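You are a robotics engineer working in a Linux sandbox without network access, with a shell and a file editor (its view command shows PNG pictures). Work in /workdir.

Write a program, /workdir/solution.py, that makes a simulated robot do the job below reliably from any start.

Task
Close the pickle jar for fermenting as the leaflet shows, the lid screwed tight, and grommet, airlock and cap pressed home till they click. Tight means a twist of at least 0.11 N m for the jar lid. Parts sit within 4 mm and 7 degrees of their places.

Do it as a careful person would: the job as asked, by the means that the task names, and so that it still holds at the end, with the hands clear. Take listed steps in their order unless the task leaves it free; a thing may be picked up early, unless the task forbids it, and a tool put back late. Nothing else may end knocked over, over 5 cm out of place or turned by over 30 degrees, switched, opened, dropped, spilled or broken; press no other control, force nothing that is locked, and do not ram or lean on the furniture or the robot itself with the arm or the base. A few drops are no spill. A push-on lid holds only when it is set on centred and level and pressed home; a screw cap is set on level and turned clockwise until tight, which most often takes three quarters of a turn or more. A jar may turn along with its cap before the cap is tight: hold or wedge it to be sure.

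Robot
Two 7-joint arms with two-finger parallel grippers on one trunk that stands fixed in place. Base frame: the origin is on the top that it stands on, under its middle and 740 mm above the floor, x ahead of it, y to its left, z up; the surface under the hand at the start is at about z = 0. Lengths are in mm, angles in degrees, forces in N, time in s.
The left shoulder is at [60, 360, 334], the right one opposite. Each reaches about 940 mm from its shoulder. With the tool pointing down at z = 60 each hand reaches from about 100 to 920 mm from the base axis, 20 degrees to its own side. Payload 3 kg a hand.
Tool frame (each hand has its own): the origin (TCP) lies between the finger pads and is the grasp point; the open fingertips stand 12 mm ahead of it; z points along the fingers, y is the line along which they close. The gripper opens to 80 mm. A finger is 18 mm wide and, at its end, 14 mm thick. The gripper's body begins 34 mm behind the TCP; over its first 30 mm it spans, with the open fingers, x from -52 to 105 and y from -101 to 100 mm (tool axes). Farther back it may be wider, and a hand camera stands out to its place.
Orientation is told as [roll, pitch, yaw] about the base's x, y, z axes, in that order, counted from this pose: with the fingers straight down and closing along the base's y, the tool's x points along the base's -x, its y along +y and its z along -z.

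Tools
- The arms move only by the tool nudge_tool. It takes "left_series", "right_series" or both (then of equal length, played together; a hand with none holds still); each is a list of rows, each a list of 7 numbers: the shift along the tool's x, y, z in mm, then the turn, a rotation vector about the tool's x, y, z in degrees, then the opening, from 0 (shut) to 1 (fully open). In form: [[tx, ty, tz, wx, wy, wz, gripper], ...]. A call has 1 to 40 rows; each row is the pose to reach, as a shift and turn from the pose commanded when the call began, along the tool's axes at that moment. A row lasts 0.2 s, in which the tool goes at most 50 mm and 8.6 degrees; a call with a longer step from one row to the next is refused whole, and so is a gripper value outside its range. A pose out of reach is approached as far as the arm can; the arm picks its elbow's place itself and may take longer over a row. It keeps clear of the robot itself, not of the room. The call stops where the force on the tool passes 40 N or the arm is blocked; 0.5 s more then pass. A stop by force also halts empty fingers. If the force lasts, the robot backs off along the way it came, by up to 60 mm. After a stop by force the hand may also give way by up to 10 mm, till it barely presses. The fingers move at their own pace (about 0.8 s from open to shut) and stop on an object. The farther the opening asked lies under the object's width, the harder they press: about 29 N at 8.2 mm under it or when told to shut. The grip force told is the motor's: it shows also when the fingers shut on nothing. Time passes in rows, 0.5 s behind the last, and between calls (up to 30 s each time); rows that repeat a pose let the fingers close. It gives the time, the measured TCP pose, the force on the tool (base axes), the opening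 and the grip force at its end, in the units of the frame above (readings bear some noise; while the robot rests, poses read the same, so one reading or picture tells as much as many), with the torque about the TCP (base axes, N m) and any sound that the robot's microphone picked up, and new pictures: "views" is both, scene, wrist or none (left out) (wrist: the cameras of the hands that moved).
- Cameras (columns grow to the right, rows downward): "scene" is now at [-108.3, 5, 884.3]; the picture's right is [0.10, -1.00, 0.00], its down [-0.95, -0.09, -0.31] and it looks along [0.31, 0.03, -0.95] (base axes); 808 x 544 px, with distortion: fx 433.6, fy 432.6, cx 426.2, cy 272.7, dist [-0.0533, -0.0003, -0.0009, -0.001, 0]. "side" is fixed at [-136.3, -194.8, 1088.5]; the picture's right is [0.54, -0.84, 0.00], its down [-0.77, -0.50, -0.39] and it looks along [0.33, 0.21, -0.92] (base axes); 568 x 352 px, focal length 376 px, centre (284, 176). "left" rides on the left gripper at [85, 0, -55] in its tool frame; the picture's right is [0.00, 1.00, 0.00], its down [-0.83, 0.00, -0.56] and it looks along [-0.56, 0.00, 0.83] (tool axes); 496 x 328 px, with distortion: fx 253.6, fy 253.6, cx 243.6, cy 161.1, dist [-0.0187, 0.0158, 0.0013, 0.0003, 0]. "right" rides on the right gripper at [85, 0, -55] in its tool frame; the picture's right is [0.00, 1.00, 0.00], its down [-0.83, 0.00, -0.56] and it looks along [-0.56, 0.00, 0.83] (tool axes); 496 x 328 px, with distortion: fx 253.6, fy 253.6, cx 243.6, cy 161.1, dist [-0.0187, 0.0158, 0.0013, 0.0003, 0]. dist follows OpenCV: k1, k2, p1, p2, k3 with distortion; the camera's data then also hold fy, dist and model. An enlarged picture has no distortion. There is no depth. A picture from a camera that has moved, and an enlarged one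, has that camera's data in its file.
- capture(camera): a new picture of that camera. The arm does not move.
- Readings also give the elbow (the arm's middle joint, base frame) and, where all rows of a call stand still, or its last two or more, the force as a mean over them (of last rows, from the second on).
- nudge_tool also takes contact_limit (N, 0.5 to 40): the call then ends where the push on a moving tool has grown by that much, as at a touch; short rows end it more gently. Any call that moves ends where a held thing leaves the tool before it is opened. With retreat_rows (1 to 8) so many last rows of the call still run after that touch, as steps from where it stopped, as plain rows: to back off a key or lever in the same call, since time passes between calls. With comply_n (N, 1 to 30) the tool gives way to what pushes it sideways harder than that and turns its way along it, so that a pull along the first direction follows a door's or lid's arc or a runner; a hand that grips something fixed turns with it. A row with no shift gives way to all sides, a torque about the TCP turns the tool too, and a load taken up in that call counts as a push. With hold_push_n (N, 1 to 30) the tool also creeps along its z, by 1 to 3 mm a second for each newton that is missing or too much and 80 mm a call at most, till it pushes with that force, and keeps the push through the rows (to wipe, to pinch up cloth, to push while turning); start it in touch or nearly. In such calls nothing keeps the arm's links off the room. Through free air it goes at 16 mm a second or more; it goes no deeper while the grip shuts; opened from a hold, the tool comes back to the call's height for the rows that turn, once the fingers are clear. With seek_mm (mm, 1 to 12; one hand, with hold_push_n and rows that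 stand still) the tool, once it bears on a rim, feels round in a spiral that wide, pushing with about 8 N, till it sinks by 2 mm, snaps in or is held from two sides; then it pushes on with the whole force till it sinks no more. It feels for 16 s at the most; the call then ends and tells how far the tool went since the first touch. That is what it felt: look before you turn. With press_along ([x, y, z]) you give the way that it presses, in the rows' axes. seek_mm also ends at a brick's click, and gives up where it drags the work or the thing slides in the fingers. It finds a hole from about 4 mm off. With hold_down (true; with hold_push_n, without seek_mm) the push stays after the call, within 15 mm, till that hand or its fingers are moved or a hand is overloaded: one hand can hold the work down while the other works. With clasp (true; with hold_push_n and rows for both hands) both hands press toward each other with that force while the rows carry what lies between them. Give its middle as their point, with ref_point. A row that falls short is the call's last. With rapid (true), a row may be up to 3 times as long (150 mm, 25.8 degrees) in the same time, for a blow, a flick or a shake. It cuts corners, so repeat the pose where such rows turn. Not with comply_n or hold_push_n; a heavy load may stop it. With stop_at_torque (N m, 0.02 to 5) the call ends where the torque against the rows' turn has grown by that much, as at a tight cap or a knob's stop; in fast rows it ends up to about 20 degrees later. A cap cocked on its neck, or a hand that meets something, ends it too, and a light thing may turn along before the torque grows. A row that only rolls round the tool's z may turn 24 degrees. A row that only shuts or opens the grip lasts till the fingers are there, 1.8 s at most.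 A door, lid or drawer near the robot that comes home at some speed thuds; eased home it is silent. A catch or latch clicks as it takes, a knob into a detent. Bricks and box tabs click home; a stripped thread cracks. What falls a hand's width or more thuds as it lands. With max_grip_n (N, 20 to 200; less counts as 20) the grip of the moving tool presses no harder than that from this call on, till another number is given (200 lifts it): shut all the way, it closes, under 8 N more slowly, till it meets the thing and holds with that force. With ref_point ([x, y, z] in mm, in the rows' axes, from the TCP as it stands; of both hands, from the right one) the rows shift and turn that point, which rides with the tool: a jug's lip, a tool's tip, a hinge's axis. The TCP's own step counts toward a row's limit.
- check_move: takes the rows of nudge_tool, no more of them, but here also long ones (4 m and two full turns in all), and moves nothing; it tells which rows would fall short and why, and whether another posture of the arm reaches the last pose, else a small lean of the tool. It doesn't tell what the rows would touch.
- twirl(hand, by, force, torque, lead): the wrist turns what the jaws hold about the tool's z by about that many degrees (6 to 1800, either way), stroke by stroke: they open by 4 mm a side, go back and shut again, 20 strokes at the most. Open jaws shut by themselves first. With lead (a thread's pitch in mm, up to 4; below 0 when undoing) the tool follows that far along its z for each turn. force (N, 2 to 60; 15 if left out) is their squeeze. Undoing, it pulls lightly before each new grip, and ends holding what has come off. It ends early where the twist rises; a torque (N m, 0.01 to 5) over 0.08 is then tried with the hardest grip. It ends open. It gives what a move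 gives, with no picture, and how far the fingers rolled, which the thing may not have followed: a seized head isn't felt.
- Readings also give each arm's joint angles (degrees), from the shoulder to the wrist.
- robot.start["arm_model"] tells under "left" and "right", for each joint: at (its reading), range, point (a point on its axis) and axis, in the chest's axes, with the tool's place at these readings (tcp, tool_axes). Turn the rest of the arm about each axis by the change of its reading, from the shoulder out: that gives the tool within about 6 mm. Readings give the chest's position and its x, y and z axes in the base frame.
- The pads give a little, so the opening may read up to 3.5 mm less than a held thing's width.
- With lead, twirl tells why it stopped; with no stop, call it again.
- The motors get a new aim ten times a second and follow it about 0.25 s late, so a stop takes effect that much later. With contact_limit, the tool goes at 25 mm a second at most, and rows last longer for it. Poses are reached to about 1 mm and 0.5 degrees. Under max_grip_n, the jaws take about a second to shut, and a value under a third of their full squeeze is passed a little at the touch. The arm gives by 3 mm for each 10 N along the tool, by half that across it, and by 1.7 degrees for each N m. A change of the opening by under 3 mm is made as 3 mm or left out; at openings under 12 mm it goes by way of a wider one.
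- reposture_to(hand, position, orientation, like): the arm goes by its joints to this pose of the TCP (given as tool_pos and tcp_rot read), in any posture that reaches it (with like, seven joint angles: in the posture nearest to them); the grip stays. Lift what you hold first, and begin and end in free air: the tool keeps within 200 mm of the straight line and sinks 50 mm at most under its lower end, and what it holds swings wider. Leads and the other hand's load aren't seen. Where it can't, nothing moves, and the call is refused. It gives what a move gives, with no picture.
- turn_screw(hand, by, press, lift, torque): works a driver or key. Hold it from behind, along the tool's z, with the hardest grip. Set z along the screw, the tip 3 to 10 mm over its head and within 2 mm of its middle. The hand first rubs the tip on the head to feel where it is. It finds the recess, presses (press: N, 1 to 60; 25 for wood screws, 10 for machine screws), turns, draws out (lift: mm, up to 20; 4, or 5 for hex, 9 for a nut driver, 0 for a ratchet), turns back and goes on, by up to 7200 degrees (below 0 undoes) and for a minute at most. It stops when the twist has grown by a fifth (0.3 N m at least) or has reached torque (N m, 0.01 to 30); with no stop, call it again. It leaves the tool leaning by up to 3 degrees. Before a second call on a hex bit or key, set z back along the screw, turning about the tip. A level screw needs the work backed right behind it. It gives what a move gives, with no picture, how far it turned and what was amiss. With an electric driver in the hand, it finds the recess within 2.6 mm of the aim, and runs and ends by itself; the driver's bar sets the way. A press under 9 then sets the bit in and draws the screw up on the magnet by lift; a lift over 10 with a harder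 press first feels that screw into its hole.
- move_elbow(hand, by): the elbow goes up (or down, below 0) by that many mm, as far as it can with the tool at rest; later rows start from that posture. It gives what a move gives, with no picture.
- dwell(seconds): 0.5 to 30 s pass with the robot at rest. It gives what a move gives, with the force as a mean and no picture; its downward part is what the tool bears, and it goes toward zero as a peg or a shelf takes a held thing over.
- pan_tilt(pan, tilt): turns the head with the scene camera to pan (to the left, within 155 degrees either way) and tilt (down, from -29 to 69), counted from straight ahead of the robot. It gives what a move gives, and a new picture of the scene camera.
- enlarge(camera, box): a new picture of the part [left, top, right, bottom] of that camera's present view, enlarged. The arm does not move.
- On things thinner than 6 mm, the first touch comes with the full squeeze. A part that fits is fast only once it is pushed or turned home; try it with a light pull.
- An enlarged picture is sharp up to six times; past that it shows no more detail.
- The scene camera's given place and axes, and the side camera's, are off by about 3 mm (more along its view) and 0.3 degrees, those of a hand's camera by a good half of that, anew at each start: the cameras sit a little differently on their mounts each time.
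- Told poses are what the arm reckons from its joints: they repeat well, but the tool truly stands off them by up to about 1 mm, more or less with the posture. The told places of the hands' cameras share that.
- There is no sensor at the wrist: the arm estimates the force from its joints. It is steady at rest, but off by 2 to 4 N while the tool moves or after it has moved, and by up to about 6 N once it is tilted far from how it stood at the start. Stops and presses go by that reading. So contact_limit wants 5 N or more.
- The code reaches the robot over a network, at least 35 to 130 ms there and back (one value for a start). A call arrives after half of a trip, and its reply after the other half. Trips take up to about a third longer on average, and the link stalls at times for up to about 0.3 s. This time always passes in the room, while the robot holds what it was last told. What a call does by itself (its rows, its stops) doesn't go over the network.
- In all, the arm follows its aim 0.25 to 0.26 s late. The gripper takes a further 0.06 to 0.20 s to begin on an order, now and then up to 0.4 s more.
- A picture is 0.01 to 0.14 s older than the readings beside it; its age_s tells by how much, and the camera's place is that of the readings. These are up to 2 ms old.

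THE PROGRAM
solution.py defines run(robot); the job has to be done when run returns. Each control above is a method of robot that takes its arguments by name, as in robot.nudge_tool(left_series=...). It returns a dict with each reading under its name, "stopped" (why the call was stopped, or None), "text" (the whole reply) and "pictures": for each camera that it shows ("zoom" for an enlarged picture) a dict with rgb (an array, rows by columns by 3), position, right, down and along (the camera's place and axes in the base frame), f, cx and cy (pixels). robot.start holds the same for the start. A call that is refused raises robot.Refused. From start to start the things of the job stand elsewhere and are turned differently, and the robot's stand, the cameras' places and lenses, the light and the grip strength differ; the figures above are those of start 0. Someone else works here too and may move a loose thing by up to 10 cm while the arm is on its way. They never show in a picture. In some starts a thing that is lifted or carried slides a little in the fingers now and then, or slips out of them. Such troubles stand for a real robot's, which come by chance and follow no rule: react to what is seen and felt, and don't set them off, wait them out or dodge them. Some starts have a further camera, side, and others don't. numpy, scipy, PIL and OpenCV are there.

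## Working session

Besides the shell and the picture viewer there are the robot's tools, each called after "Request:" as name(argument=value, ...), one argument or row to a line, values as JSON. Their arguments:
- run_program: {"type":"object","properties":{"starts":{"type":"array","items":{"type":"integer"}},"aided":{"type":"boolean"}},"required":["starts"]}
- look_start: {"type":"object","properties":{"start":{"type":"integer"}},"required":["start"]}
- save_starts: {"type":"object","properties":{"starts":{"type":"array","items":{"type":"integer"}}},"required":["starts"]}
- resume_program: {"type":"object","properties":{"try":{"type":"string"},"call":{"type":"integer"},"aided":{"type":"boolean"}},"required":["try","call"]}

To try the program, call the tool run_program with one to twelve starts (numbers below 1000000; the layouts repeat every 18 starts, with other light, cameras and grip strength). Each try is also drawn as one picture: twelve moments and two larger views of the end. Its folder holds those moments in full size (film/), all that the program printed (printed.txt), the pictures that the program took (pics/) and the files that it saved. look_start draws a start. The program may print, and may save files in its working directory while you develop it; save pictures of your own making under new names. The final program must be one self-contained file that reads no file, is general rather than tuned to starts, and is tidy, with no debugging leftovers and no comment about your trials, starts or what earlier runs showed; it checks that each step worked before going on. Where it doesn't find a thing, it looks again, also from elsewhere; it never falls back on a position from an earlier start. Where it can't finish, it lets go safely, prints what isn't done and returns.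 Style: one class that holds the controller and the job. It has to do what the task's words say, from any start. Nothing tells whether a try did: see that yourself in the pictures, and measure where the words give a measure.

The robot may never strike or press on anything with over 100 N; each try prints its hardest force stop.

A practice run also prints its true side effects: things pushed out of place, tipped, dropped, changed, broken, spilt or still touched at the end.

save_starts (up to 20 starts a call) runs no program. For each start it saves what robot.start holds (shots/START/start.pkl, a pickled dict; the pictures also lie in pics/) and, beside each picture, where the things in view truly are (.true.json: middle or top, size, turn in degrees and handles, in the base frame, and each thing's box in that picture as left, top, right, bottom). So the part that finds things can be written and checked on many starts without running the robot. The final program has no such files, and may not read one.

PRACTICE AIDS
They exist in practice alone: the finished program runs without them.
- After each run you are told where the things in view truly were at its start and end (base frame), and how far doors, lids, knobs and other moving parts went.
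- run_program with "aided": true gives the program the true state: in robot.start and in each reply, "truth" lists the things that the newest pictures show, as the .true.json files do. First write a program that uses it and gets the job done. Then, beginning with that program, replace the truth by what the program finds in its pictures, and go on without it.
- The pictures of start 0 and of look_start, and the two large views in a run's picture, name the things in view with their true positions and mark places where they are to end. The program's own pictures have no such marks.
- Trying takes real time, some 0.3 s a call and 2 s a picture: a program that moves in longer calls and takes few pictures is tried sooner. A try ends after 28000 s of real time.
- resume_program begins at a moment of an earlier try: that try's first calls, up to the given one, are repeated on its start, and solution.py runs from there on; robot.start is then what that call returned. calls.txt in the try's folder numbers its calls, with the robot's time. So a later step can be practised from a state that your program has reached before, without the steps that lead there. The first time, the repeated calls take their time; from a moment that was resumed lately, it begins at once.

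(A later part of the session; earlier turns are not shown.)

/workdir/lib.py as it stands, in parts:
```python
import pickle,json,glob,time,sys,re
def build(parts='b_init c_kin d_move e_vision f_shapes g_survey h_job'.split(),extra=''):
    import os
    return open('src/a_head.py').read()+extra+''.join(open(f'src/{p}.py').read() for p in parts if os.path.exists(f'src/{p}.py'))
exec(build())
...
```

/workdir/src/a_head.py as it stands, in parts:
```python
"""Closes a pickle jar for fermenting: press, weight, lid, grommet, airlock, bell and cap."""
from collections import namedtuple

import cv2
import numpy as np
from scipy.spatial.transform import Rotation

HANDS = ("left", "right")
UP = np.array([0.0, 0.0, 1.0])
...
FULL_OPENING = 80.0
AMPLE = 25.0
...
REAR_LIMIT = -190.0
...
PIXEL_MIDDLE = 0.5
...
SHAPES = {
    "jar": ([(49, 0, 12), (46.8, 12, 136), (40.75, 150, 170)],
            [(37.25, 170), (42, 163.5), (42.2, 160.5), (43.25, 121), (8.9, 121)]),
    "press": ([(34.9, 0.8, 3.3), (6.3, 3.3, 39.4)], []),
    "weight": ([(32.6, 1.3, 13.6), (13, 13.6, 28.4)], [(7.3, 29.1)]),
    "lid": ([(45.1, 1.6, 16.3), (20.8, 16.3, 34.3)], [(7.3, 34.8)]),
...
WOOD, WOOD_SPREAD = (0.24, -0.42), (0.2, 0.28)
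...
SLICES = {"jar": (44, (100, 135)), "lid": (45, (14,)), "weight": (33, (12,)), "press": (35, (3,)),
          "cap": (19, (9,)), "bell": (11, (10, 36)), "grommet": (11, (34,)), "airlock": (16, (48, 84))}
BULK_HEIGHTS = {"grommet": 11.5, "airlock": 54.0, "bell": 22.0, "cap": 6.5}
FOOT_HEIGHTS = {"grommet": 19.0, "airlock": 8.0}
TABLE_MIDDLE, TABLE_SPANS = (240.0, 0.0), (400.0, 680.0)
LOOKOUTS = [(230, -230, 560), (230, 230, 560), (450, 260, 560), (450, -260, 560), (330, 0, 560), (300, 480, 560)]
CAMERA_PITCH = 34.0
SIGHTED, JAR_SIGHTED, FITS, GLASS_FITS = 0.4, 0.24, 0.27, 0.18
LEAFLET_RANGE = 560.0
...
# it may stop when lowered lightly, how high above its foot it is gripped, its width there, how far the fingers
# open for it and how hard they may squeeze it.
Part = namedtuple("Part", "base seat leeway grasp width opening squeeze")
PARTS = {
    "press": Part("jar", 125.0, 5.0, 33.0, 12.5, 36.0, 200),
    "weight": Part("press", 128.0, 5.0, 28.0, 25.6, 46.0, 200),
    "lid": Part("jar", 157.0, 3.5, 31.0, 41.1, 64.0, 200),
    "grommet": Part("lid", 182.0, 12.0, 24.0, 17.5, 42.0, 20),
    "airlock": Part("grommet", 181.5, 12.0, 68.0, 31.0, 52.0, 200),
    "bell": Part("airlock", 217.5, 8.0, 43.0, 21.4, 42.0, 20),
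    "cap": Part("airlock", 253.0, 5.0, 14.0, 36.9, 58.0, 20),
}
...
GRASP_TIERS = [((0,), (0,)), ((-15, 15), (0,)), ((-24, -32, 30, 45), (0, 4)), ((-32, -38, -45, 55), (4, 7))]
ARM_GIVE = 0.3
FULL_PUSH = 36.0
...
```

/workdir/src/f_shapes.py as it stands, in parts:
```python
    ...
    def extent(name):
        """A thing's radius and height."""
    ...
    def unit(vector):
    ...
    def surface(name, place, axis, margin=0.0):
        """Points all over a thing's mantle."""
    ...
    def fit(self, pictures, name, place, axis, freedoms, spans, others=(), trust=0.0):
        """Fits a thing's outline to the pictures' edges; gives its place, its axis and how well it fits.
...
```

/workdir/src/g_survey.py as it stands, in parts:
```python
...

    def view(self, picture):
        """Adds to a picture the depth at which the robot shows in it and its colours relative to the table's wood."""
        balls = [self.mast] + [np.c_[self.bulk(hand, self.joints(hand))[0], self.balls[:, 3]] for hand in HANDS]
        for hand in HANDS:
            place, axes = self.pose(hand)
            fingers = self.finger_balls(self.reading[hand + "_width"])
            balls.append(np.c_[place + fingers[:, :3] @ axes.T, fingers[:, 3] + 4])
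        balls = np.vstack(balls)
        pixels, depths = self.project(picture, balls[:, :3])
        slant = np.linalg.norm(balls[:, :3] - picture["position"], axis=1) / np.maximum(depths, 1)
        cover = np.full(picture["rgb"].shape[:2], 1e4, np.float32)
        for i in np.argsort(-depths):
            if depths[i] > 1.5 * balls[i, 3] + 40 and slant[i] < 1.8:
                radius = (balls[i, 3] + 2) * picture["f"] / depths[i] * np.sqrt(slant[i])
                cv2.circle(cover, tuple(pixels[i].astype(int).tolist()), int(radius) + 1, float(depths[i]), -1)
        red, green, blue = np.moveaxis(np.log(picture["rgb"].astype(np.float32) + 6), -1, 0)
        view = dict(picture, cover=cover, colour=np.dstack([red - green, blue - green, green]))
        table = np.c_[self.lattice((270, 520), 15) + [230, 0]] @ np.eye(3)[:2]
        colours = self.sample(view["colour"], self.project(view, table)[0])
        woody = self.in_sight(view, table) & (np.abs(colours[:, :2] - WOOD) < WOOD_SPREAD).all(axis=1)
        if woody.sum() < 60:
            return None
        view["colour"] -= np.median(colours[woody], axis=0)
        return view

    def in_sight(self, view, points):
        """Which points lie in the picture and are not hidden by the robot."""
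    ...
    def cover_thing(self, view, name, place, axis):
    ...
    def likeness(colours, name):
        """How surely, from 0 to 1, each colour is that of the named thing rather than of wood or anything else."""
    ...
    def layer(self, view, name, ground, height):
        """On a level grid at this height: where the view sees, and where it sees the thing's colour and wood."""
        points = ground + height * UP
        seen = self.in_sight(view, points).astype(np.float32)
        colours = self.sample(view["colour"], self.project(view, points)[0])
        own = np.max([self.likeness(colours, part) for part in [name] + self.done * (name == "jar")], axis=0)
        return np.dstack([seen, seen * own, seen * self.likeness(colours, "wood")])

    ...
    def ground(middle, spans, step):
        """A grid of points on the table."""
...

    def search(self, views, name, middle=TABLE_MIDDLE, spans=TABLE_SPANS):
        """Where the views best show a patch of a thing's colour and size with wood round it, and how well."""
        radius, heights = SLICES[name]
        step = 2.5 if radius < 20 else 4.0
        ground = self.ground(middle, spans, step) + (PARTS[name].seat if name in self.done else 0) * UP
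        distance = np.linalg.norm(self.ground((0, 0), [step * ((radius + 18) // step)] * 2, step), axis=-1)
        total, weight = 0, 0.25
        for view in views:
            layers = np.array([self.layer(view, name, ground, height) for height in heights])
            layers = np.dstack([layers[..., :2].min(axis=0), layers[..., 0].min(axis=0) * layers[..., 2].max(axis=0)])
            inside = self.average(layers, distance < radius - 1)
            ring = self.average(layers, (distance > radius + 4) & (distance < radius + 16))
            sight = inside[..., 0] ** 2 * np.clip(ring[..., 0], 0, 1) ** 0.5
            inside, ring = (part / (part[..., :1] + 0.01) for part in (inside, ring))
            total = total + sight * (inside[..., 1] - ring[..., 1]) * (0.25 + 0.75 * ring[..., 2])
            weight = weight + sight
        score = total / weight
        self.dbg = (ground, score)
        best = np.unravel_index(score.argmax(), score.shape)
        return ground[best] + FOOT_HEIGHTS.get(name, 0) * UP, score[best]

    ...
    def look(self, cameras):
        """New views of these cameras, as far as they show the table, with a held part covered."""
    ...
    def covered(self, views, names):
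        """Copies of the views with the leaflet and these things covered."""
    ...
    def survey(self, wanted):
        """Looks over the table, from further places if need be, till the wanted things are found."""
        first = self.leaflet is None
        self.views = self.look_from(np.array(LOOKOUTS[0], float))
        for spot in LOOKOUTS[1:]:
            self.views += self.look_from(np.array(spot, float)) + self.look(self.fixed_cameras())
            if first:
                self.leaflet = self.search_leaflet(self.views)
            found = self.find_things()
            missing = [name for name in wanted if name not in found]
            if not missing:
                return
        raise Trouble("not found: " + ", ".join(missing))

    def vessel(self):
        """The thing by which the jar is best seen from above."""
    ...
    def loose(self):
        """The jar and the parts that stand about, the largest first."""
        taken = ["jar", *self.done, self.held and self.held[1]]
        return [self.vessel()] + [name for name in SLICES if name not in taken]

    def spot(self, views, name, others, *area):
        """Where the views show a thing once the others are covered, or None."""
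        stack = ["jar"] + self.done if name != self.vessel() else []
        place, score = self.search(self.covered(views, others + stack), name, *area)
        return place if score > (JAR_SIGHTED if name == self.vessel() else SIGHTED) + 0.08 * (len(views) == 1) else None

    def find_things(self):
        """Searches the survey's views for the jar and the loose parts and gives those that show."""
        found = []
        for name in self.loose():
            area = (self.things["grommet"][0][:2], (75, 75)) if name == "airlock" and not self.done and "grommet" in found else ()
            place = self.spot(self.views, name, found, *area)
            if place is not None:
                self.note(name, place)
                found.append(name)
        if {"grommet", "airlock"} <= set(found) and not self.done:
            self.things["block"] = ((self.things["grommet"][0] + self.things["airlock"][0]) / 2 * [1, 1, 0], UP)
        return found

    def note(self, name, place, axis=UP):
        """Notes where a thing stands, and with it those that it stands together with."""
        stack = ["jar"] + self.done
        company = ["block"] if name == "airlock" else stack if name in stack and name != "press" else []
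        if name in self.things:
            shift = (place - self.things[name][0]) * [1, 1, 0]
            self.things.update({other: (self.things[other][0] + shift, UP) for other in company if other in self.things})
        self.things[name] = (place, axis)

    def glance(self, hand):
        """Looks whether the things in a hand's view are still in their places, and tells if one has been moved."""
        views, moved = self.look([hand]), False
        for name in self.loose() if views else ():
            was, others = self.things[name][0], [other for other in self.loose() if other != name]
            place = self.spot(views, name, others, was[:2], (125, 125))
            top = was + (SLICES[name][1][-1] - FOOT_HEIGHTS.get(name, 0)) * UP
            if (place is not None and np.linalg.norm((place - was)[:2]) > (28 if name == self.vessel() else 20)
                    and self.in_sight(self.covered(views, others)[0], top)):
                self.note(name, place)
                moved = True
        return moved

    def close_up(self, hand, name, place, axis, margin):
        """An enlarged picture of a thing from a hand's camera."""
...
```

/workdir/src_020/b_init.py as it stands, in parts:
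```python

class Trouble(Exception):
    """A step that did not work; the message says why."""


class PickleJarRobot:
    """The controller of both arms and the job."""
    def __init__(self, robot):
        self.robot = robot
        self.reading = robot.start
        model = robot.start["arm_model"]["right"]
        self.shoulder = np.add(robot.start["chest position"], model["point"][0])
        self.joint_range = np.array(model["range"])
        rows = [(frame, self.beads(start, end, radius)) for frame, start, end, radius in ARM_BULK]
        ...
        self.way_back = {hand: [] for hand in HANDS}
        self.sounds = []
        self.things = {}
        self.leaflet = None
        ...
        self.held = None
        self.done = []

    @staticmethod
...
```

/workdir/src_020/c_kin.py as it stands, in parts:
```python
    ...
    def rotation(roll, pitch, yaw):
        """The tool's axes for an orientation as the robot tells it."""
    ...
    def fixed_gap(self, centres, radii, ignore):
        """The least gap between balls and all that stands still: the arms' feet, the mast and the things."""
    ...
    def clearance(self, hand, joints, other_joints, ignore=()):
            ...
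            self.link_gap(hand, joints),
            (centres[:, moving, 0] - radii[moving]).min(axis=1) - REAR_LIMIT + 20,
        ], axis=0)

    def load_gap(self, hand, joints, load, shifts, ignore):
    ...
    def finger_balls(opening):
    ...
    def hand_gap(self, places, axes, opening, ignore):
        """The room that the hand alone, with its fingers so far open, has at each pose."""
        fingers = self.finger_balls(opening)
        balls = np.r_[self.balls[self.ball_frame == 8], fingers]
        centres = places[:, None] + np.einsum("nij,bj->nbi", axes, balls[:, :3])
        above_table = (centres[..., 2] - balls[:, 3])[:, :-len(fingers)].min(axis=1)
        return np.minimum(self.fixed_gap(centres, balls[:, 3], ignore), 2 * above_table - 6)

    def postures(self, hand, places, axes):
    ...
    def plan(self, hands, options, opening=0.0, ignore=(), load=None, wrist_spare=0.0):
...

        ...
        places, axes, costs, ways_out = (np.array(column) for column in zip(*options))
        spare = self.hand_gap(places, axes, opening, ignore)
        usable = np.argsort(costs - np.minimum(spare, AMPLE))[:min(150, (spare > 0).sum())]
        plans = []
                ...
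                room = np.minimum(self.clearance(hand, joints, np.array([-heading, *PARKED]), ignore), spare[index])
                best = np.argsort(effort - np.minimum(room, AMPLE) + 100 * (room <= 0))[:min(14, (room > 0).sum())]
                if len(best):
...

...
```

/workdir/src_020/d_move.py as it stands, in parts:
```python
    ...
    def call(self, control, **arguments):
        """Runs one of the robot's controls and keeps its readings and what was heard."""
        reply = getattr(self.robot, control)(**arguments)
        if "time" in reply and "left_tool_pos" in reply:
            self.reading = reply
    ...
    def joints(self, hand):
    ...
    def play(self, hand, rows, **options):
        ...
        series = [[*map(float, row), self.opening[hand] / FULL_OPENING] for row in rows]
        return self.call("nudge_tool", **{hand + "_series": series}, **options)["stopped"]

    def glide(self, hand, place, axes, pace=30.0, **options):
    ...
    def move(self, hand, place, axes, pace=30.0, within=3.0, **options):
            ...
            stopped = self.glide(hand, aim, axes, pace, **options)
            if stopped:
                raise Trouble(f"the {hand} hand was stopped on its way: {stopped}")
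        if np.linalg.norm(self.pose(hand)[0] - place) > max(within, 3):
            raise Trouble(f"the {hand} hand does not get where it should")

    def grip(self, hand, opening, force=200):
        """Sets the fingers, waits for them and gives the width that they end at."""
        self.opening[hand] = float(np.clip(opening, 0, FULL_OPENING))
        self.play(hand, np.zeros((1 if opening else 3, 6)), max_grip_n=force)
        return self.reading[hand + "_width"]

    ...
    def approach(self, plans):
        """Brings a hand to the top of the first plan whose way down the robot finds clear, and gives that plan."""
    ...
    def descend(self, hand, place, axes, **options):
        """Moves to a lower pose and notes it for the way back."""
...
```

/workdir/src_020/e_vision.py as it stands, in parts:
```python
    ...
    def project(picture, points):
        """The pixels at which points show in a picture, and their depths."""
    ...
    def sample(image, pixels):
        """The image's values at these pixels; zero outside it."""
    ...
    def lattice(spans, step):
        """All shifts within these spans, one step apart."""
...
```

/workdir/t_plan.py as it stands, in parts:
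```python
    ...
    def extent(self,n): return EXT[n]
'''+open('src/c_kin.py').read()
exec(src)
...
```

```bash
cd /workdir; cp src_020/f_shapes.py src/f_shapes.py; cp src_020/g_survey.py src/g_survey.py; python3 - <<'E'
import re
def edit(p,*pairs):
    s=open('src/'+p).read()
    for a,b in pairs:
        assert s.count(a)==1,(p,a,s.count(a))
        s=s.replace(a,b)
    open('src/'+p,'w').write(s)

edit('a_head.py',
('from collections import namedtuple\n','from collections import namedtuple\nfrom contextlib import suppress\n'),
('from scipy.spatial','from scipy.ndimage import gaussian_filter\nfrom scipy.optimize import minimize\nfrom scipy.spatial'),
('BULK_HEIGHTS = {"grommet": 11.5, "airlock": 54.0, "bell": 22.0, "cap": 6.5}\n',''),
('''FOOT_HEIGHTS = {"grommet": 19.0, "airlock": 8.0}
''','''FOOT_HEIGHTS = {"grommet": 19.0, "airlock": 8.0}
BLOCK_HEIGHT = 28.0
# The light parts, which may fall any way up: how far from the foot their bulk lies, and where they are then gripped.
TUMBLERS = {"grommet": (11.5, 13.7), "airlock": (54.0, 64.0), "bell": (22.0, 35.0), "cap": (6.5, 6.5)}
'''),
('SIGHTED, JAR_SIGHTED, FITS, GLASS_FITS = 0.4, 0.24, 0.27, 0.18','SIGHTED, JAR_SIGHTED, FITS, GLASS_FITS, OVERLAPS = 0.4, 0.24, 0.27, 0.18, 0.65'),
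('# open for it and how hard they may squeeze it.','# open for it, how hard they may squeeze it and how far the tool may slant when it puts the part on.'),
('width opening squeeze")','width opening squeeze slant")'),
('12.5, 36.0, 200)','12.5, 36.0, 200, 8)'),('25.6, 46.0, 200)','25.6, 46.0, 200, 8)'),('41.1, 64.0, 200)','41.1, 64.0, 200, 8)'),
('17.5, 42.0, 20)','17.5, 42.0, 20, 52)'),('31.0, 52.0, 200)','31.0, 52.0, 200, 72)'),('21.4, 42.0, 20)','21.4, 42.0, 20, 8)'),('36.9, 58.0, 20)','36.9, 58.0, 20, 52)'),
('''ARM_GIVE''','''FALLEN_TIERS = [(range(-55, 56, 5), (0,))]
STANDING_LEANS, LYING_LEANS = (0, 6, 12), (90, 95, 100, 105, 110)
ATTEMPTS = 5
ARM_GIVE'''),
('''

class Trouble(Exception):
    """A step that did not work; the message says why."""
''',''),
)
edit('b_init.py',
('''        self.sounds = []
''','''        self.dead_ends = {hand: [] for hand in HANDS}
        self.attempt = 0
        self.sounds = []
'''),
('''        self.done = []
''','''        self.stray = None
        self.stack = []
        self.done = []
'''))
edit('c_kin.py',
('''            (centres[:, moving, 0] - radii[moving]).min(axis=1) - REAR_LIMIT + 20,
''','''            (centres[:, moving, 0] - radii[moving]).min(axis=1) - REAR_LIMIT + 20,
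            *(3 * np.abs(joints - dead_end)[:, :4].max(axis=1) - 24 for dead_end in self.dead_ends[hand]),
'''),
('''        fingers = self.finger_balls(opening)
        balls = np.r_[self.balls[self.ball_frame == 8], fingers]
        centres = places[:, None] + np.einsum("nij,bj->nbi", axes, balls[:, :3])
        above_table = (centres[..., 2] - balls[:, 3])[:, :-len(fingers)].min(axis=1)
        return np.minimum(self.fixed_gap(centres, balls[:, 3], ignore), 2 * above_table - 6)
''','''        body, fingers = ((places[:, None] + np.einsum("nij,bj->nbi", axes, balls[:, :3]), balls[:, 3])
                         for balls in (self.balls[self.ball_frame == 8], self.finger_balls(opening)))
        return np.min([self.fixed_gap(*fingers, ignore), self.fixed_gap(*body, set(ignore) - {"block"}),
                       2 * (body[0][..., 2] - body[1]).min(axis=1) - 6], axis=0)
'''),
('''        spare = self.hand_gap(places, axes, opening, ignore)
        usable = np.argsort(costs - np.minimum(spare, AMPLE))[''','''        # Each further attempt favours other options, so that it sees and takes things from another side.
        costs = costs + np.random.default_rng(self.attempt).uniform(0, 12 * bool(self.attempt), len(costs))
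        spare = self.hand_gap(places, axes, opening, ignore)
        usable = np.argsort(costs - np.minimum(spare, AMPLE) + 1e3 * (spare <= 0))['''),
('+ 100 * (room <= 0))','+ 1e3 * (room <= 0))'),
)
edit('d_move.py',
('''        return self.call("nudge_tool", **{hand + "_series": series}, **options)["stopped"]
''','''        reply = self.call("nudge_tool", **{hand + "_series": series}, **options)
        self.fell_short = "out of reach" in reply["text"]
        return reply["stopped"]
''') if 0 else ('''        reply = getattr(self.robot, control)(**arguments)
''','''        reply = getattr(self.robot, control)(**arguments)
'''),
('''            if stopped:
                raise Trouble(f"the {hand} hand was stopped on its way: {stopped}")
        if np.linalg.norm(self.pose(hand)[0] - place) > max(within, 3):
            raise Trouble(f"the {hand} hand does not get where it should")
''','''            if stopped:
                break
        if stopped or np.linalg.norm(self.pose(hand)[0] - place) > max(within, 3):
            raise self.blocked(hand, stopped)

    def blocked(self, hand, stopped):
        """Notes the arm's posture as one to plan round, and gives the error to raise."""
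        self.dead_ends[hand].append(self.joints(hand))
        return Trouble(f"the {hand} hand does not get where it should ({stopped or 'out of reach'})")
'''),
)
edit('g_survey.py',
('''    def view(self, picture):''','''    def view(self, picture, wood=None):'''),
('''        table = np.c_[self.lattice((270, 520), 15) + [230, 0]] @ np.eye(3)[:2]
        colours = self.sample(view["colour"], self.project(view, table)[0])
        woody = self.in_sight(view, table) & (np.abs(colours[:, :2] - WOOD) < WOOD_SPREAD).all(axis=1)
        if woody.sum() < 60:
            return None
        view["colour"] -= np.median(colours[woody], axis=0)
        return view
''','''        if wood is None:
            table = self.ground(TABLE_MIDDLE, (280, 520), 15)
            colours = self.sample(view["colour"], self.project(view, table)[0])
            woody = self.in_sight(view, table) & (np.abs(colours[..., :2] - WOOD) < WOOD_SPREAD).all(axis=-1)
            if woody.sum() < 60:
                return None
            wood = np.median(colours[woody], axis=0)
        return dict(view, colour=view["colour"] - wood, wood=wood)
'''),
('spans=TABLE_SPANS):\n        """Where the views best show a patch','spans=TABLE_SPANS, heights=()):\n        """Where the views best show a patch'),
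('        radius, heights = SLICES[name]\n','        radius, heights = SLICES[name][0], heights or SLICES[name][1]\n'),
('(PARTS[name].seat if name in self.done else 0) * UP','PARTS["lid"].seat * (name == self.vessel() == "lid") * UP'),
('        self.dbg = (ground, score)\n',''),
('''        for spot in LOOKOUTS[1:]:
            self.views +=''','''        for count, spot in enumerate(LOOKOUTS[1:]):
            self.views +='''),
('''            found = self.find_things()
            missing = [name for name in wanted if name not in found]
            if not missing:
''','''            found = self.find_things(1 - 0.1 * count)
            missing = [name for name in wanted if name not in found]
            if not missing and count >= self.attempt - 1:
'''),
('self.held and self.held[1]]','self.stray, self.held and self.held[1]]'),
('''    def spot(self, views, name, others, *area):
        """Where the views show a thing once the others are covered, or None."""''','''    def spot(self, views, name, others, strictness, *area):
        """Where the views show a thing clearly enough once the others are covered, or None."""'''),
('(JAR_SIGHTED if name == self.vessel() else SIGHTED) + 0.08 * (len(views) == 1) else None','strictness * (JAR_SIGHTED if name == self.vessel() else SIGHTED) else None'),
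('def find_things(self):','def find_things(self, strictness):'),
('''            area = (self.things["grommet"][0][:2], (75, 75)) if name == "airlock" and not self.done and "grommet" in found else ()
            place = self.spot(self.views, name, found, *area)
''','''            area = (self.things["grommet"][0][:2], (75, 75)) if name == "airlock" and "grommet" in found else ()
            place = self.spot(self.views, name, found, strictness * (0.75 if area else 1), *area)
'''),
('set(found) and not self.done:','set(found):'),
('self.spot(views, name, others, was[:2]','self.spot(views, name, others, 1.25, was[:2]'),
('''    def note(self, name, place, axis=UP):''','''    def note(self, name, place):'''),
('''        company = ["block"] if name == "airlock" else stack if name in stack and name != "press" else []
        if name in self.things:
            shift = (place - self.things[name][0]) * [1, 1, 0]
            self.things.update({other: (self.things[other][0] + shift, UP) for other in company if other in self.things})
        self.things[name] = (place, axis)
''','''        company = stack if name in stack and name != "press" else ["block"] * (name == "airlock" != self.stray)
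        was, axis = self.things.get(name, (place, UP))
        for other in self.things.keys() & company:
            self.things[other] = (self.things[other][0] + (place - was) * [1, 1, 0], UP)
        self.things[name] = (place, axis)
'''),
)
open('src/g_survey.py','a').write('''
    # ------------------------------------------------------------------ finding a fallen part

    @staticmethod
    def floor(point):
        """The height of what a fallen part rests on if its bulk is at this point: the block or the table."""
        return BLOCK_HEIGHT * (point[2] > BLOCK_HEIGHT + 1)

    def look_round(self, name, spot):
        """Slanting close-ups of a spot from all sides that a hand can get to."""
        views, mount = [], self.mounts["right"]
        aim = mount["position"] + 190 * mount["along"]
        for side in range(0, 360, 90):
            turns = [(self.rotation(0, tilt, side + yaw), abs(tilt + 18) + abs(yaw) / 3)
                     for tilt in (-18, -5, 15) for yaw in range(-30, 31, 15)]
            plan = self.approach(self.plan(HANDS, [(spot - axes @ aim, axes, cost, 0 * UP) for axes, cost in turns], 80))
            if plan:
                self.grip(plan["hand"], FULL_OPENING)
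                self.descend(plan["hand"], plan["place"], plan["axes"])
                views += [self.view(self.close_up(plan["hand"], "cap", spot, UP, 30 + TUMBLERS[name][0]), view["wood"])
                          for view in self.look([plan["hand"]])]
        return views

    def densest(self, views, name, near):
        """The middle of the largest lump near a spot that has a part's colour in all the views that see it."""
        points = near + self.lattice((50, 50, 50), 2.5)
        seen, own = np.moveaxis([self.layer(view, name, points[None], 0)[0, :, :2] for view in views], -1, 0)
        lump = (seen.sum(axis=0) >= 2) & (own >= 0.5 * seen).all(axis=0) & (points[:, 2] > 0)
        return points[gaussian_filter(lump.reshape(41, 41, 41) * 1.0, self.extent(name)[0] / 4).argmax()]

    def stencil(self, view, name, centre):
        """A small square of a view round this centre: where it sees, and where it shows the part's colour."""
        middle, depth = self.project(view, centre)
        gain = 56 * depth / view["f"] / (np.hypot(self.extent(name)[0], TUMBLERS[name][0]) + 8)
        pixels = middle + (np.dstack(np.mgrid[-64:64, -64:64][::-1]) + PIXEL_MIDDLE) / gain
        seen = np.float32(self.sample(view["cover"], pixels) > depth)
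        own = np.clip(2.5 * self.likeness(self.sample(view["colour"], pixels), name) - 0.5, 0, 1)
        cx, cy = ([view["cx"], view["cy"]] - middle) * gain + 64
        return dict(view, f=view["f"] * gain, cx=cx, cy=cy, seen=seen, own=own * seen)

    def overlap(self, stencils, name, centre, axis, floor):
        """How well, from 0 to 1, a part's silhouette covers the patches of its colour in the stencils."""
        bodies = self.surface(name, centre - TUMBLERS[name][0] * axis, axis).reshape(len(SHAPES[name][0]), -1, 3)
        bodies[..., 2] = np.maximum(bodies[..., 2], floor - 1)
        shared, joined = 0, 1
        for stencil in stencils:
            mask = np.zeros_like(stencil["seen"])
            for pixels in self.project(stencil, bodies)[0]:
                cv2.fillConvexPoly(mask, cv2.convexHull(np.int32(16 * (pixels - PIXEL_MIDDLE))), 1, shift=4)
            shared += (mask * stencil["own"]).sum()
            joined += np.maximum(mask * stencil["seen"], stencil["own"]).sum()
        return shared / joined

    def fit_silhouette(self, views, name, centre):
        """The centre and axis at which a part best covers its colour in the views, and how well it does."""
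        stencils, fits = [self.stencil(view, name, centre) for view in views], []
        guesses = Rotation.random(200, random_state=0).apply(UP)
        for guess in sorted(guesses, key=lambda axis: -self.overlap(stencils, name, centre, axis, self.floor(centre))):
            if len(fits) < 12 and all(guess @ fit[3] < 0.8 for fit in fits):
                swings = np.linalg.svd(guess[None])[2][1:] / 15

                def pose(values):
                    return centre + values[:3], self.unit(guess + values[3:] @ swings)

                best = minimize(lambda values: -self.overlap(stencils, name, *pose(values), self.floor(centre)),
                                np.zeros(5), method="Nelder-Mead",
                                options=dict(initial_simplex=3 * np.eye(6)[:, 1:], xatol=0.15, fatol=1e-3))
                fits.append((*pose(best.x), -best.fun, guess))
        return max(fits, key=lambda fit: fit[2])[:3]

    def end_light(self, views, name, centre, outward):
        """How much brighter than its side one end of a hollow part looks; its mouth looks darker."""
        radius, height = self.extent(name)
        end, side = centre + height / 2 * outward, self.surface(name, centre - height / 2 * outward, outward, -2)
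        disc = end + self.lattice((0.7, 0.7), 0.1) @ np.linalg.svd(outward[None])[2][1:] * (radius - 3)
        lights = []
        for view in views:
            if self.unit(view["position"] - end) @ outward > 0.3 and self.in_sight(view, disc).all():
                red = view["colour"][..., 0] + view["colour"][..., 2]
                near = side[np.argsort(np.linalg.norm(side - view["position"], axis=1))[:len(side) // 2]]
                near = near[np.abs((near - centre) @ outward) < height / 4]
                lights.append(np.percentile(self.sample(red, self.project(view, disc)[0]), 25)
                              - np.median(self.sample(red, self.project(view, near)[0])))
        return np.mean(lights) if lights else -0.1 - 0.25 * np.hypot(*outward[:2])

    def locate(self, name, near):
        """Looks from all sides whether a light part lies near a spot, and notes how it lies."""
        views = self.covered(self.look_round(name, near), self.things.keys() - {name, "block"})
        if len(views) < 2:
            return False
        centre, axis, quality = self.fit_silhouette(views, name, self.densest(views, name, near))
        if abs(axis[2]) > np.cos(np.radians(25 if name in ("bell", "cap") else 8)):
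            axis = np.sign(axis[2]) * UP
        if name in ("bell", "cap"):
            axis = max((axis, -axis), key=lambda head: self.end_light(views, name, centre, head))
        place = centre - TUMBLERS[name][0] * axis
        if not self.floor(centre):
            place[2] -= np.clip(self.surface(name, place, axis)[:, 2].min() - 1, -3, 3)
        if quality > OVERLAPS:
            self.things[name] = (place, axis)
        return quality > OVERLAPS

    def find_stray(self, name):
        """Tries the likeliest spots of the survey for a light part that may have fallen, and tells if it is there."""
        views = self.covered(self.views, self.things.keys() - {name, "block"} | set(self.stack))
        for _ in range(3):
            finds = [(*self.search(views, name, heights=[height]), height) for height in (12, 24, 36, 66)]
            place, score, height = max(finds, key=lambda find: find[1])
            if score > SIGHTED / 3 and self.locate(name, np.r_[place[:2], height]):
                return True
            for view in views:
                self.cover_thing(view, "weight", np.r_[place[:2], height - 10], UP)
        return False
''')
E
sed -i 's/self\.done/self.stack/g' src/g_survey.py src/h_job.py; grep -n "self.stack\b" src/g_survey.py | cut -c1-170
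```

```text
63:        own = np.max([self.likeness(colours, part) for part in [name] + self.stack * (name == "jar")], axis=0)
80:        ground = self.ground(middle, spans, step) + (PARTS[name].seat if name in self.stack else 0) * UP
163:        return "lid" if "lid" in self.stack else "jar"
167:        taken = ["jar", *self.stack, self.held and self.held[1]]
172:        stack = ["jar"] + self.stack if name != self.vessel() else []
180:            area = (self.things["grommet"][0][:2], (75, 75)) if name == "airlock" and not self.stack and "grommet" in found else ()
185:        if {"grommet", "airlock"} <= set(found) and not self.stack:
191:        stack = ["jar"] + self.stack
229:        others += [(other, self.things[other][0] - 8 * (name == "bell") * UP, UP) for other in self.stack if other != name]Traceback (most recent call last):
  File "<stdin>", line 9, in <module>
  File "<stdin>", line 5, in edit
AssertionError: ('a_head.py', '\n\nclass Trouble(Exception):\n    """A step that did not work; the message says why."""\n', 0)
```

```bash
cd /workdir; head -5 src/b_init.py; d=$(ls -dt /tmp/bash_jobs.$UID/* | sed -n 2p); ls -la $d
```

```text
class Trouble(Exception):
    """A step that did not work; the message says why."""

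total 360
drwxr-xr-x 10 agent agent  4096 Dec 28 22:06 .
drwxr-xr-x 22 root  root   4096 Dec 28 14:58 ..
-rw-r--r--  1 agent agent  2193 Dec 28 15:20 base.py
-rw-r--r--  1 agent agent 85952 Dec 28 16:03 bound.pkl
-rw-r--r--  1 agent agent  3796 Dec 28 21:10 devlog.py
-rw-r--r--  1 agent agent   268 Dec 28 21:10 e.py
-rw-r--r--  1 agent agent  1975 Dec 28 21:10 e2.py
-rw-r--r--  1 agent agent  2875 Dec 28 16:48 e_physics.py
-rw-r--r--  1 agent agent  3149 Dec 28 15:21 kin.py
-rw-r--r--  1 agent agent   646 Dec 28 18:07 lib.py
-rw-r--r--  1 agent agent     0 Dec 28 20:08 log.txt
-rw-r--r--  1 agent agent   141 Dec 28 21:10 mk.sh
drwxr-xr-x  2 agent agent  4096 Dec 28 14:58 pics
drwxr-xr-x 68 agent agent  4096 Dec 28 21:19 runs
-rw-r--r--  1 agent agent   663 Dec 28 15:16 sheet.py
drwxr-xr-x 56 agent agent  4096 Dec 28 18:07 shots
-rw-r--r--  1 agent agent 75930 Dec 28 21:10 solution.py
drwxr-xr-x  2 agent agent  4096 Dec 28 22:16 src
drwxr-xr-x  2 agent agent  4096 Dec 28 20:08 src_018
drwxr-xr-x  2 agent agent  4096 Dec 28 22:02 src_020
drwxr-xr-x  3 agent agent  4096 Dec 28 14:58 start0
-rw-r--r--  1 agent agent   913 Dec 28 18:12 t.py
-rw-r--r--  1 agent agent  2476 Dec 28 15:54 t2.py
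-rw-r--r--  1 agent agent  1285 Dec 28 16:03 t3.py
-rw-r--r--  1 agent agent  1063 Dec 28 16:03 t4.py
-rw-r--r--  1 agent agent   610 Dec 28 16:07 t5.py
-rw-r--r--  1 agent agent  1001 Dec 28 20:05 t_bell.py
-rw-r--r--  1 agent agent   881 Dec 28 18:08 t_cal.py
-rw-r--r--  1 agent agent  1747 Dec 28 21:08 t_chain.py
-rw-r--r--  1 agent agent  1509 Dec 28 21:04 t_col.py
-rw-r--r--  1 agent agent   478 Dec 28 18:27 t_dbg.py
-rw-r--r--  1 agent agent  2161 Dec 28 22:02 t_drop.py
-rw-r--r--  1 agent agent  3338 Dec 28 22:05 t_drop2.py
-rw-r--r--  1 agent agent  3378 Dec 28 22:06 t_drop3.py
-rw-r--r--  1 agent agent  1347 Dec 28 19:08 t_find.py
-rw-r--r--  1 agent agent  1498 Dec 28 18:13 t_fit.py
-rw-r--r--  1 agent agent   596 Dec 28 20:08 t_leaf.py
-rw-r--r--  1 agent agent  1252 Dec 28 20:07 t_leaf2.py
-rw-r--r--  1 agent agent   756 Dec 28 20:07 t_leaf3.py
-rw-r--r--  1 agent agent   858 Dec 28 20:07 t_leaf4.py
-rw-r--r--  1 agent agent  2636 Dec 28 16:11 t_plan.py
-rw-r--r--  1 agent agent  1197 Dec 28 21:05 t_pred.py
-rw-r--r--  1 agent agent   372 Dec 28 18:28 t_pv.py
-rw-r--r--  1 agent agent   946 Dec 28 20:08 t_rec.py
-rw-r--r--  1 agent agent  2621 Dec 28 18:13 t_shape.py
-rw-r--r--  1 agent agent  1072 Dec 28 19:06 t_show.py
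-rw-r--r--  1 agent agent   772 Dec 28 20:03 t_stats.py
-rw-r--r--  1 agent agent   639 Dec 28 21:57 t_table.py
-rw-r--r--  1 agent agent   603 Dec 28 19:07 t_view.py
drwxr-xr-x  2 agent agent  4096 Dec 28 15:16 v
-rw-r--r--  1 agent agent   869 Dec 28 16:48 x.py
```

```bash
cd /workdir; cp src_020/g_survey.py src_020/h_job.py src/; sed -i 's/self\.done/self.stack/g' src/g_survey.py src/h_job.py
cat > ed.py <<'E'
def edit(p,*pairs):
    s=open('src/'+p).read()
    for a,b in pairs:
        if s.count(a)!=1: print('MISMATCH',p,s.count(a),a[:90]); continue
        s=s.replace(a,b)
    open('src/'+p,'w').write(s)
def method(p,name,text):
    """replace a whole method"""
    import re
    s=open('src/'+p).read(); m=re.search(r'(    @staticmethod\n)?    def %s\(.*?(?=\n    def |\n    @static|\n    # -----|\Z)'%name,s,re.S)
    open('src/'+p,'w').write(s[:m.start()]+text+s[m.end()+(0 if text else 1):])
E
cat > src/g2_fallen.py <<'E'

    # ------------------------------------------------------------------ finding a fallen part

    @staticmethod
    def floor(point):
        """The height of what a fallen part rests on if its bulk is at this point: the block or the table."""
        return BLOCK_HEIGHT * (point[2] > BLOCK_HEIGHT + 1)

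    def look_round(self, name, spot):
        """Slanting close-ups of a spot from all sides that a hand can get to."""
        views, mount = [], self.mounts["right"]
        aim = mount["position"] + 190 * mount["along"]
        for side in range(0, 360, 90):
            turns = [(self.rotation(0, tilt, side + yaw), abs(tilt + 18) + abs(yaw) / 3)
                     for tilt in (-18, -5, 15) for yaw in range(-30, 31, 15)]
            options = [(spot - axes @ aim, axes, cost, 0 * UP) for axes, cost in turns]
            plan = self.approach(self.plan(HANDS, options, FULL_OPENING))
            if plan:
                hand = plan["hand"]
                self.grip(hand, FULL_OPENING)
                self.descend(hand, plan["place"], plan["axes"])
                views += [self.view(self.close_up(hand, "cap", spot, UP, 30 + TUMBLERS[name][0]), view["wood"])
                          for view in self.look([hand])]
        return views

    def densest(self, views, name, near):
        """The middle of the largest lump near a spot that has a part's colour in all the views that see it."""
        points = near + self.lattice((50, 50, 50), 2.5)
        seen, own = np.moveaxis([self.layer(view, name, points[None], 0)[0, :, :2] for view in views], -1, 0)
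        lump = (seen.sum(axis=0) >= 2) & (own >= 0.5 * seen).all(axis=0) & (points[:, 2] > 0)
        return points[gaussian_filter(lump.reshape(41, 41, 41) * 1.0, self.extent(name)[0] / 4).argmax()]

    def stencil(self, view, name, centre):
        """A small square of a close-up round this centre: where it sees, and where it shows the part's colour."""
        middle, depth = self.project(view, centre)
        gain = 56 * depth / view["f"] / (np.hypot(self.extent(name)[0], TUMBLERS[name][0]) + 8)
        pixels = middle + (np.dstack(np.mgrid[-64:64, -64:64][::-1]) + PIXEL_MIDDLE) / gain
        seen = np.float32(self.sample(view["cover"], pixels) > depth)
        own = np.clip(2.5 * self.likeness(self.sample(view["colour"], pixels), name) - 0.5, 0, 1)
        cx, cy = ([view["cx"], view["cy"]] - middle) * gain + 64
        return dict(view, f=view["f"] * gain, fy=view["f"] * gain, cx=cx, cy=cy, seen=seen, own=own * seen)

    def overlap(self, stencils, name, centre, axis, floor):
        """How well, from 0 to 1, a part's silhouette covers the patches of its colour in the stencils."""
        bodies = self.surface(name, centre - TUMBLERS[name][0] * axis, axis).reshape(len(SHAPES[name][0]), -1, 3)
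        bodies[..., 2] = np.maximum(bodies[..., 2], floor - 1)
        shared, joined = 0, 1
        for stencil in stencils:
            mask = np.zeros_like(stencil["seen"])
            for pixels in self.project(stencil, bodies)[0]:
                cv2.fillConvexPoly(mask, cv2.convexHull(np.int32(16 * (pixels - PIXEL_MIDDLE))), 1, shift=4)
            shared += (mask * stencil["own"]).sum()
            joined += np.maximum(mask * stencil["seen"], stencil["own"]).sum()
        return shared / joined

    def fit_silhouette(self, views, name, centre):
        """The centre and axis at which a part best covers its colour in the views, and how well it does."""
        stencils, floor, fits = [self.stencil(view, name, centre) for view in views], self.floor(centre), []
        guesses = Rotation.random(200, 0).apply(UP)
        for guess in sorted(guesses, key=lambda axis: -self.overlap(stencils, name, centre, axis, floor)):
            if len(fits) < 16 and all(guess @ fit[3] < 0.8 for fit in fits):
                swings = np.linalg.svd(guess[None])[2][1:] / 15

                def pose(values):
                    return centre + values[:3], self.unit(guess + values[3:] @ swings)

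                best = minimize(lambda values: -self.overlap(stencils, name, *pose(values), floor), np.zeros(5),
                                method="Nelder-Mead",
                                options=dict(initial_simplex=3 * np.eye(6)[:, 1:], xatol=0.15, fatol=1e-3))
                fits.append((*pose(best.x), -best.fun, guess))
        return max(fits, key=lambda fit: fit[2])[:3]

    def end_light(self, views, name, centre, outward):
        """How much brighter than its side one end of a hollow part looks; its mouth looks darker."""
        radius, height = self.extent(name)
        across = np.linalg.svd(outward[None])[2][1:]
        disc = centre + height / 2 * outward + self.lattice((0.7, 0.7), 0.1) @ across * (radius - 3)
        lights = []
        for view in views:
            toward = self.unit(view["position"] - centre)
            if toward @ outward > 0.3 and self.in_sight(view, disc).all():
                around = Rotation.from_rotvec(np.outer(np.linspace(-0.9, 0.9, 15), outward))
                side = centre + radius * around.apply(self.unit(across @ toward) @ across)
                end_red, side_red = (self.sample(view["colour"], self.project(view, points)[0]) @ [1, 0, 1]
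                                     for points in (disc, side))
                lights.append(np.percentile(end_red, 25) - np.median(side_red))
        return np.mean(lights) if lights else MOUTH_SHADE * (1 + 2.5 * np.hypot(*outward[:2]))

    def locate(self, name, near):
        """Looks from all sides whether a light part lies near a spot, and if so notes how it lies."""
        views = self.covered(self.look_round(name, near), self.things.keys() - {name, "block"})
        if len(views) < 2:
            return False
        centre, axis, quality = self.fit_silhouette(views, name, self.densest(views, name, near))
        if abs(axis[2]) > np.cos(np.radians(25 if name in HOLLOW else 8)):
            axis = np.sign(axis[2]) * UP
        if name in HOLLOW:
            axis = max((axis, -axis), key=lambda head: self.end_light(views, name, centre, head))
        place = centre - TUMBLERS[name][0] * axis
        if not self.floor(centre):
            place[2] -= np.clip(self.surface(name, place, axis)[:, 2].min() - 0.5, -3, 3)
        if quality > OVERLAPS:
            self.things[name] = (place, axis)
        return quality > OVERLAPS

    def find_stray(self, name):
        """Tries the likeliest spots of the survey for a light part that may have fallen, and tells if it is there."""
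        views = self.covered(self.views, self.things.keys() - {name, "block"} | set(self.stack))
        for _ in range(3):
            finds = [(*self.search(views, name, heights=[height]), height) for height in (12, 24, 36, 66)]
            place, score, height = max(finds, key=lambda find: find[1])
            if score > SIGHTED / 3 and self.locate(name, np.r_[place[:2], height]):
                return True
            for view in views:
                self.cover_thing(view, "weight", np.r_[place[:2], height - 10], UP)
        return False
E
sed -i 's/g_survey h_job/g_survey g2_fallen h_job/' lib.py
cat > p1.py <<'E'
from ed import *
edit('a_head.py',
('from collections import namedtuple\n','from collections import namedtuple\nfrom contextlib import suppress\n'),
('from scipy.spatial','from scipy.ndimage import gaussian_filter\nfrom scipy.optimize import minimize\nfrom scipy.spatial'),
('BULK_HEIGHTS = {"grommet": 11.5, "airlock": 54.0, "bell": 22.0, "cap": 6.5}\n',''),
('''FOOT_HEIGHTS = {"grommet": 19.0, "airlock": 8.0}
''','''FOOT_HEIGHTS = {"grommet": 19.0, "airlock": 8.0}
BLOCK_HEIGHT = 28.0
# The light parts, which may fall any way up: how far from the foot their bulk lies, and where they are then gripped.
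TUMBLERS = {"grommet": (11.5, 13.7), "airlock": (54.0, 64.0), "bell": (22.0, 35.0), "cap": (6.5, 6.5)}
HOLLOW, MOUTH_SHADE = ("bell", "cap"), -0.1
'''),
('SIGHTED, JAR_SIGHTED, FITS, GLASS_FITS = 0.4, 0.24, 0.27, 0.18','SIGHTED, JAR_SIGHTED, FITS, GLASS_FITS, OVERLAPS = 0.4, 0.24, 0.27, 0.18, 0.65'),
('# open for it and how hard they may squeeze it.','# open for it, how hard they may squeeze it and how far the tool may slant when it puts the part on.'),
('width opening squeeze")','width opening squeeze slant")'),
('12.5, 36.0, 200)','12.5, 36.0, 200, 8)'),('25.6, 46.0, 200)','25.6, 46.0, 200, 8)'),('41.1, 64.0, 200)','41.1, 64.0, 200, 8)'),
('17.5, 42.0, 20)','17.5, 42.0, 20, 52)'),('31.0, 52.0, 200)','31.0, 52.0, 200, 72)'),('21.4, 42.0, 20)','21.4, 42.0, 20, 8)'),('36.9, 58.0, 20)','36.9, 58.0, 20, 52)'),
('''ARM_GIVE''','''FALLEN_TIERS = [(range(-55, 56, 5), (0,))]
STANDING_LEANS, LYING_LEANS = (0, 6, 12), (90, 95, 100, 105, 110)
ATTEMPTS = 5
ARM_GIVE'''))
edit('b_init.py',
('''

class Trouble(Exception):
    """A step that did not work; the message says why."""
''',''),
('''        self.sounds = []
''','''        self.dead_ends = {hand: [] for hand in HANDS}
        self.attempt = 0
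        self.sounds = []
'''),
('''        self.done = []
''','''        self.stray = None
        self.stack = []
        self.done = []
'''))
edit('c_kin.py',
('''            (centres[:, moving, 0] - radii[moving]).min(axis=1) - REAR_LIMIT + 20,
''','''            (centres[:, moving, 0] - radii[moving]).min(axis=1) - REAR_LIMIT + 20,
            *(3 * np.abs(joints - dead_end)[:, :4].max(axis=1) - 24 for dead_end in self.dead_ends[hand]),
'''),
('''        fingers = self.finger_balls(opening)
        balls = np.r_[self.balls[self.ball_frame == 8], fingers]
        centres = places[:, None] + np.einsum("nij,bj->nbi", axes, balls[:, :3])
        above_table = (centres[..., 2] - balls[:, 3])[:, :-len(fingers)].min(axis=1)
        return np.minimum(self.fixed_gap(centres, balls[:, 3], ignore), 2 * above_table - 6)
''','''        body, fingers = ((places[:, None] + np.einsum("nij,bj->nbi", axes, balls[:, :3]), balls[:, 3])
                         for balls in (self.balls[self.ball_frame == 8], self.finger_balls(opening)))
        return np.min([self.fixed_gap(*fingers, ignore), self.fixed_gap(*body, set(ignore) - {"block"}),
                       2 * (body[0][..., 2] - body[1]).min(axis=1) - 6], axis=0)
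'''),
('''        spare = self.hand_gap(places, axes, opening, ignore)
        usable = np.argsort(costs - np.minimum(spare, AMPLE))[''','''        # Each further attempt favours other options, so that it sees and takes things from another side.
        costs = costs + np.random.default_rng(self.attempt).uniform(0, 12 * bool(self.attempt), len(costs))
        spare = self.hand_gap(places, axes, opening, ignore)
        usable = np.argsort(costs - np.minimum(spare, AMPLE) + 1e3 * (spare <= 0))['''),
('+ 100 * (room <= 0))','+ 1e3 * (room <= 0))'))
edit('d_move.py',
('''            if stopped:
                raise Trouble(f"the {hand} hand was stopped on its way: {stopped}")
        if np.linalg.norm(self.pose(hand)[0] - place) > max(within, 3):
            raise Trouble(f"the {hand} hand does not get where it should")
''','''            if stopped:
                break
        if stopped or np.linalg.norm(self.pose(hand)[0] - place) > max(within, 3):
            raise self.blocked(hand, stopped)

    def blocked(self, hand, stopped):
        """Notes the arm's posture as one to plan round, and gives the error to raise."""
        self.dead_ends[hand].append(self.joints(hand))
        return Trouble(f"the {hand} hand does not get where it should ({stopped or 'out of reach'})")
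'''))
edit('g_survey.py',
('''    def view(self, picture):''','''    def view(self, picture, wood=None):'''),
('''        table = np.c_[self.lattice((270, 520), 15) + [230, 0]] @ np.eye(3)[:2]
        colours = self.sample(view["colour"], self.project(view, table)[0])
        woody = self.in_sight(view, table) & (np.abs(colours[:, :2] - WOOD) < WOOD_SPREAD).all(axis=1)
        if woody.sum() < 60:
            return None
        view["colour"] -= np.median(colours[woody], axis=0)
        return view
''','''        if wood is None:
            table = self.ground(TABLE_MIDDLE, (280, 520), 15)
            colours = self.sample(view["colour"], self.project(view, table)[0])
            woody = self.in_sight(view, table) & (np.abs(colours[..., :2] - WOOD) < WOOD_SPREAD).all(axis=-1)
            if woody.sum() < 60:
                return None
            wood = np.median(colours[woody], axis=0)
        return dict(view, colour=view["colour"] - wood, wood=wood)
'''),
('spans=TABLE_SPANS):\n        """Where the views best show a patch','spans=TABLE_SPANS, heights=()):\n        """Where the views best show a patch'),
('        radius, heights = SLICES[name]\n','        radius, heights = SLICES[name][0], heights or SLICES[name][1]\n'),
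('(PARTS[name].seat if name in self.stack else 0) * UP','PARTS["lid"].seat * (name == self.vessel() == "lid") * UP'),
('        self.dbg = (ground, score)\n',''),
('''        for spot in LOOKOUTS[1:]:
            self.views +=''','''        for count, spot in enumerate(LOOKOUTS[1:]):
            self.views +='''),
('''            found = self.find_things()
            missing = [name for name in wanted if name not in found]
            if not missing:
''','''            found = self.find_things(1 - 0.1 * count)
            missing = [name for name in wanted if name not in found]
            if not missing and count >= self.attempt - 1:
'''),
('self.held and self.held[1]]','self.stray, self.held and self.held[1]]'),
('''    def spot(self, views, name, others, *area):
        """Where the views show a thing once the others are covered, or None."""''','''    def spot(self, views, name, others, strictness, *area):
        """Where the views show a thing clearly enough once the others are covered, or None."""'''),
('(JAR_SIGHTED if name == self.vessel() else SIGHTED) + 0.08 * (len(views) == 1) else None','strictness * (JAR_SIGHTED if name == self.vessel() else SIGHTED) else None'),
('def find_things(self):','def find_things(self, strictness):'),
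('''if name == "airlock" and not self.stack and "grommet" in found else ()
            place = self.spot(self.views, name, found, *area)
''','''if name == "airlock" and "grommet" in found else ()
            place = self.spot(self.views, name, found, strictness * (0.75 if area else 1), *area)
'''),
('set(found) and not self.stack:','set(found):'),
('self.spot(views, name, others, was[:2]','self.spot(views, name, others, 1.25, was[:2]'),
('''    def note(self, name, place, axis=UP):''','''    def note(self, name, place):'''),
('''        company = ["block"] if name == "airlock" else stack if name in stack and name != "press" else []
        if name in self.things:
            shift = (place - self.things[name][0]) * [1, 1, 0]
            self.things.update({other: (self.things[other][0] + shift, UP) for other in company if other in self.things})
''','''        company = stack if name in stack and name != "press" else ["block"] * (name == "airlock" != self.stray)
        was, axis = self.things.get(name, (place, UP))
        for other in self.things.keys() & company:
            self.things[other] = (self.things[other][0] + (place - was) * [1, 1, 0], UP)
'''))
E
python3 p1.py
```

```text
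(no output)
```

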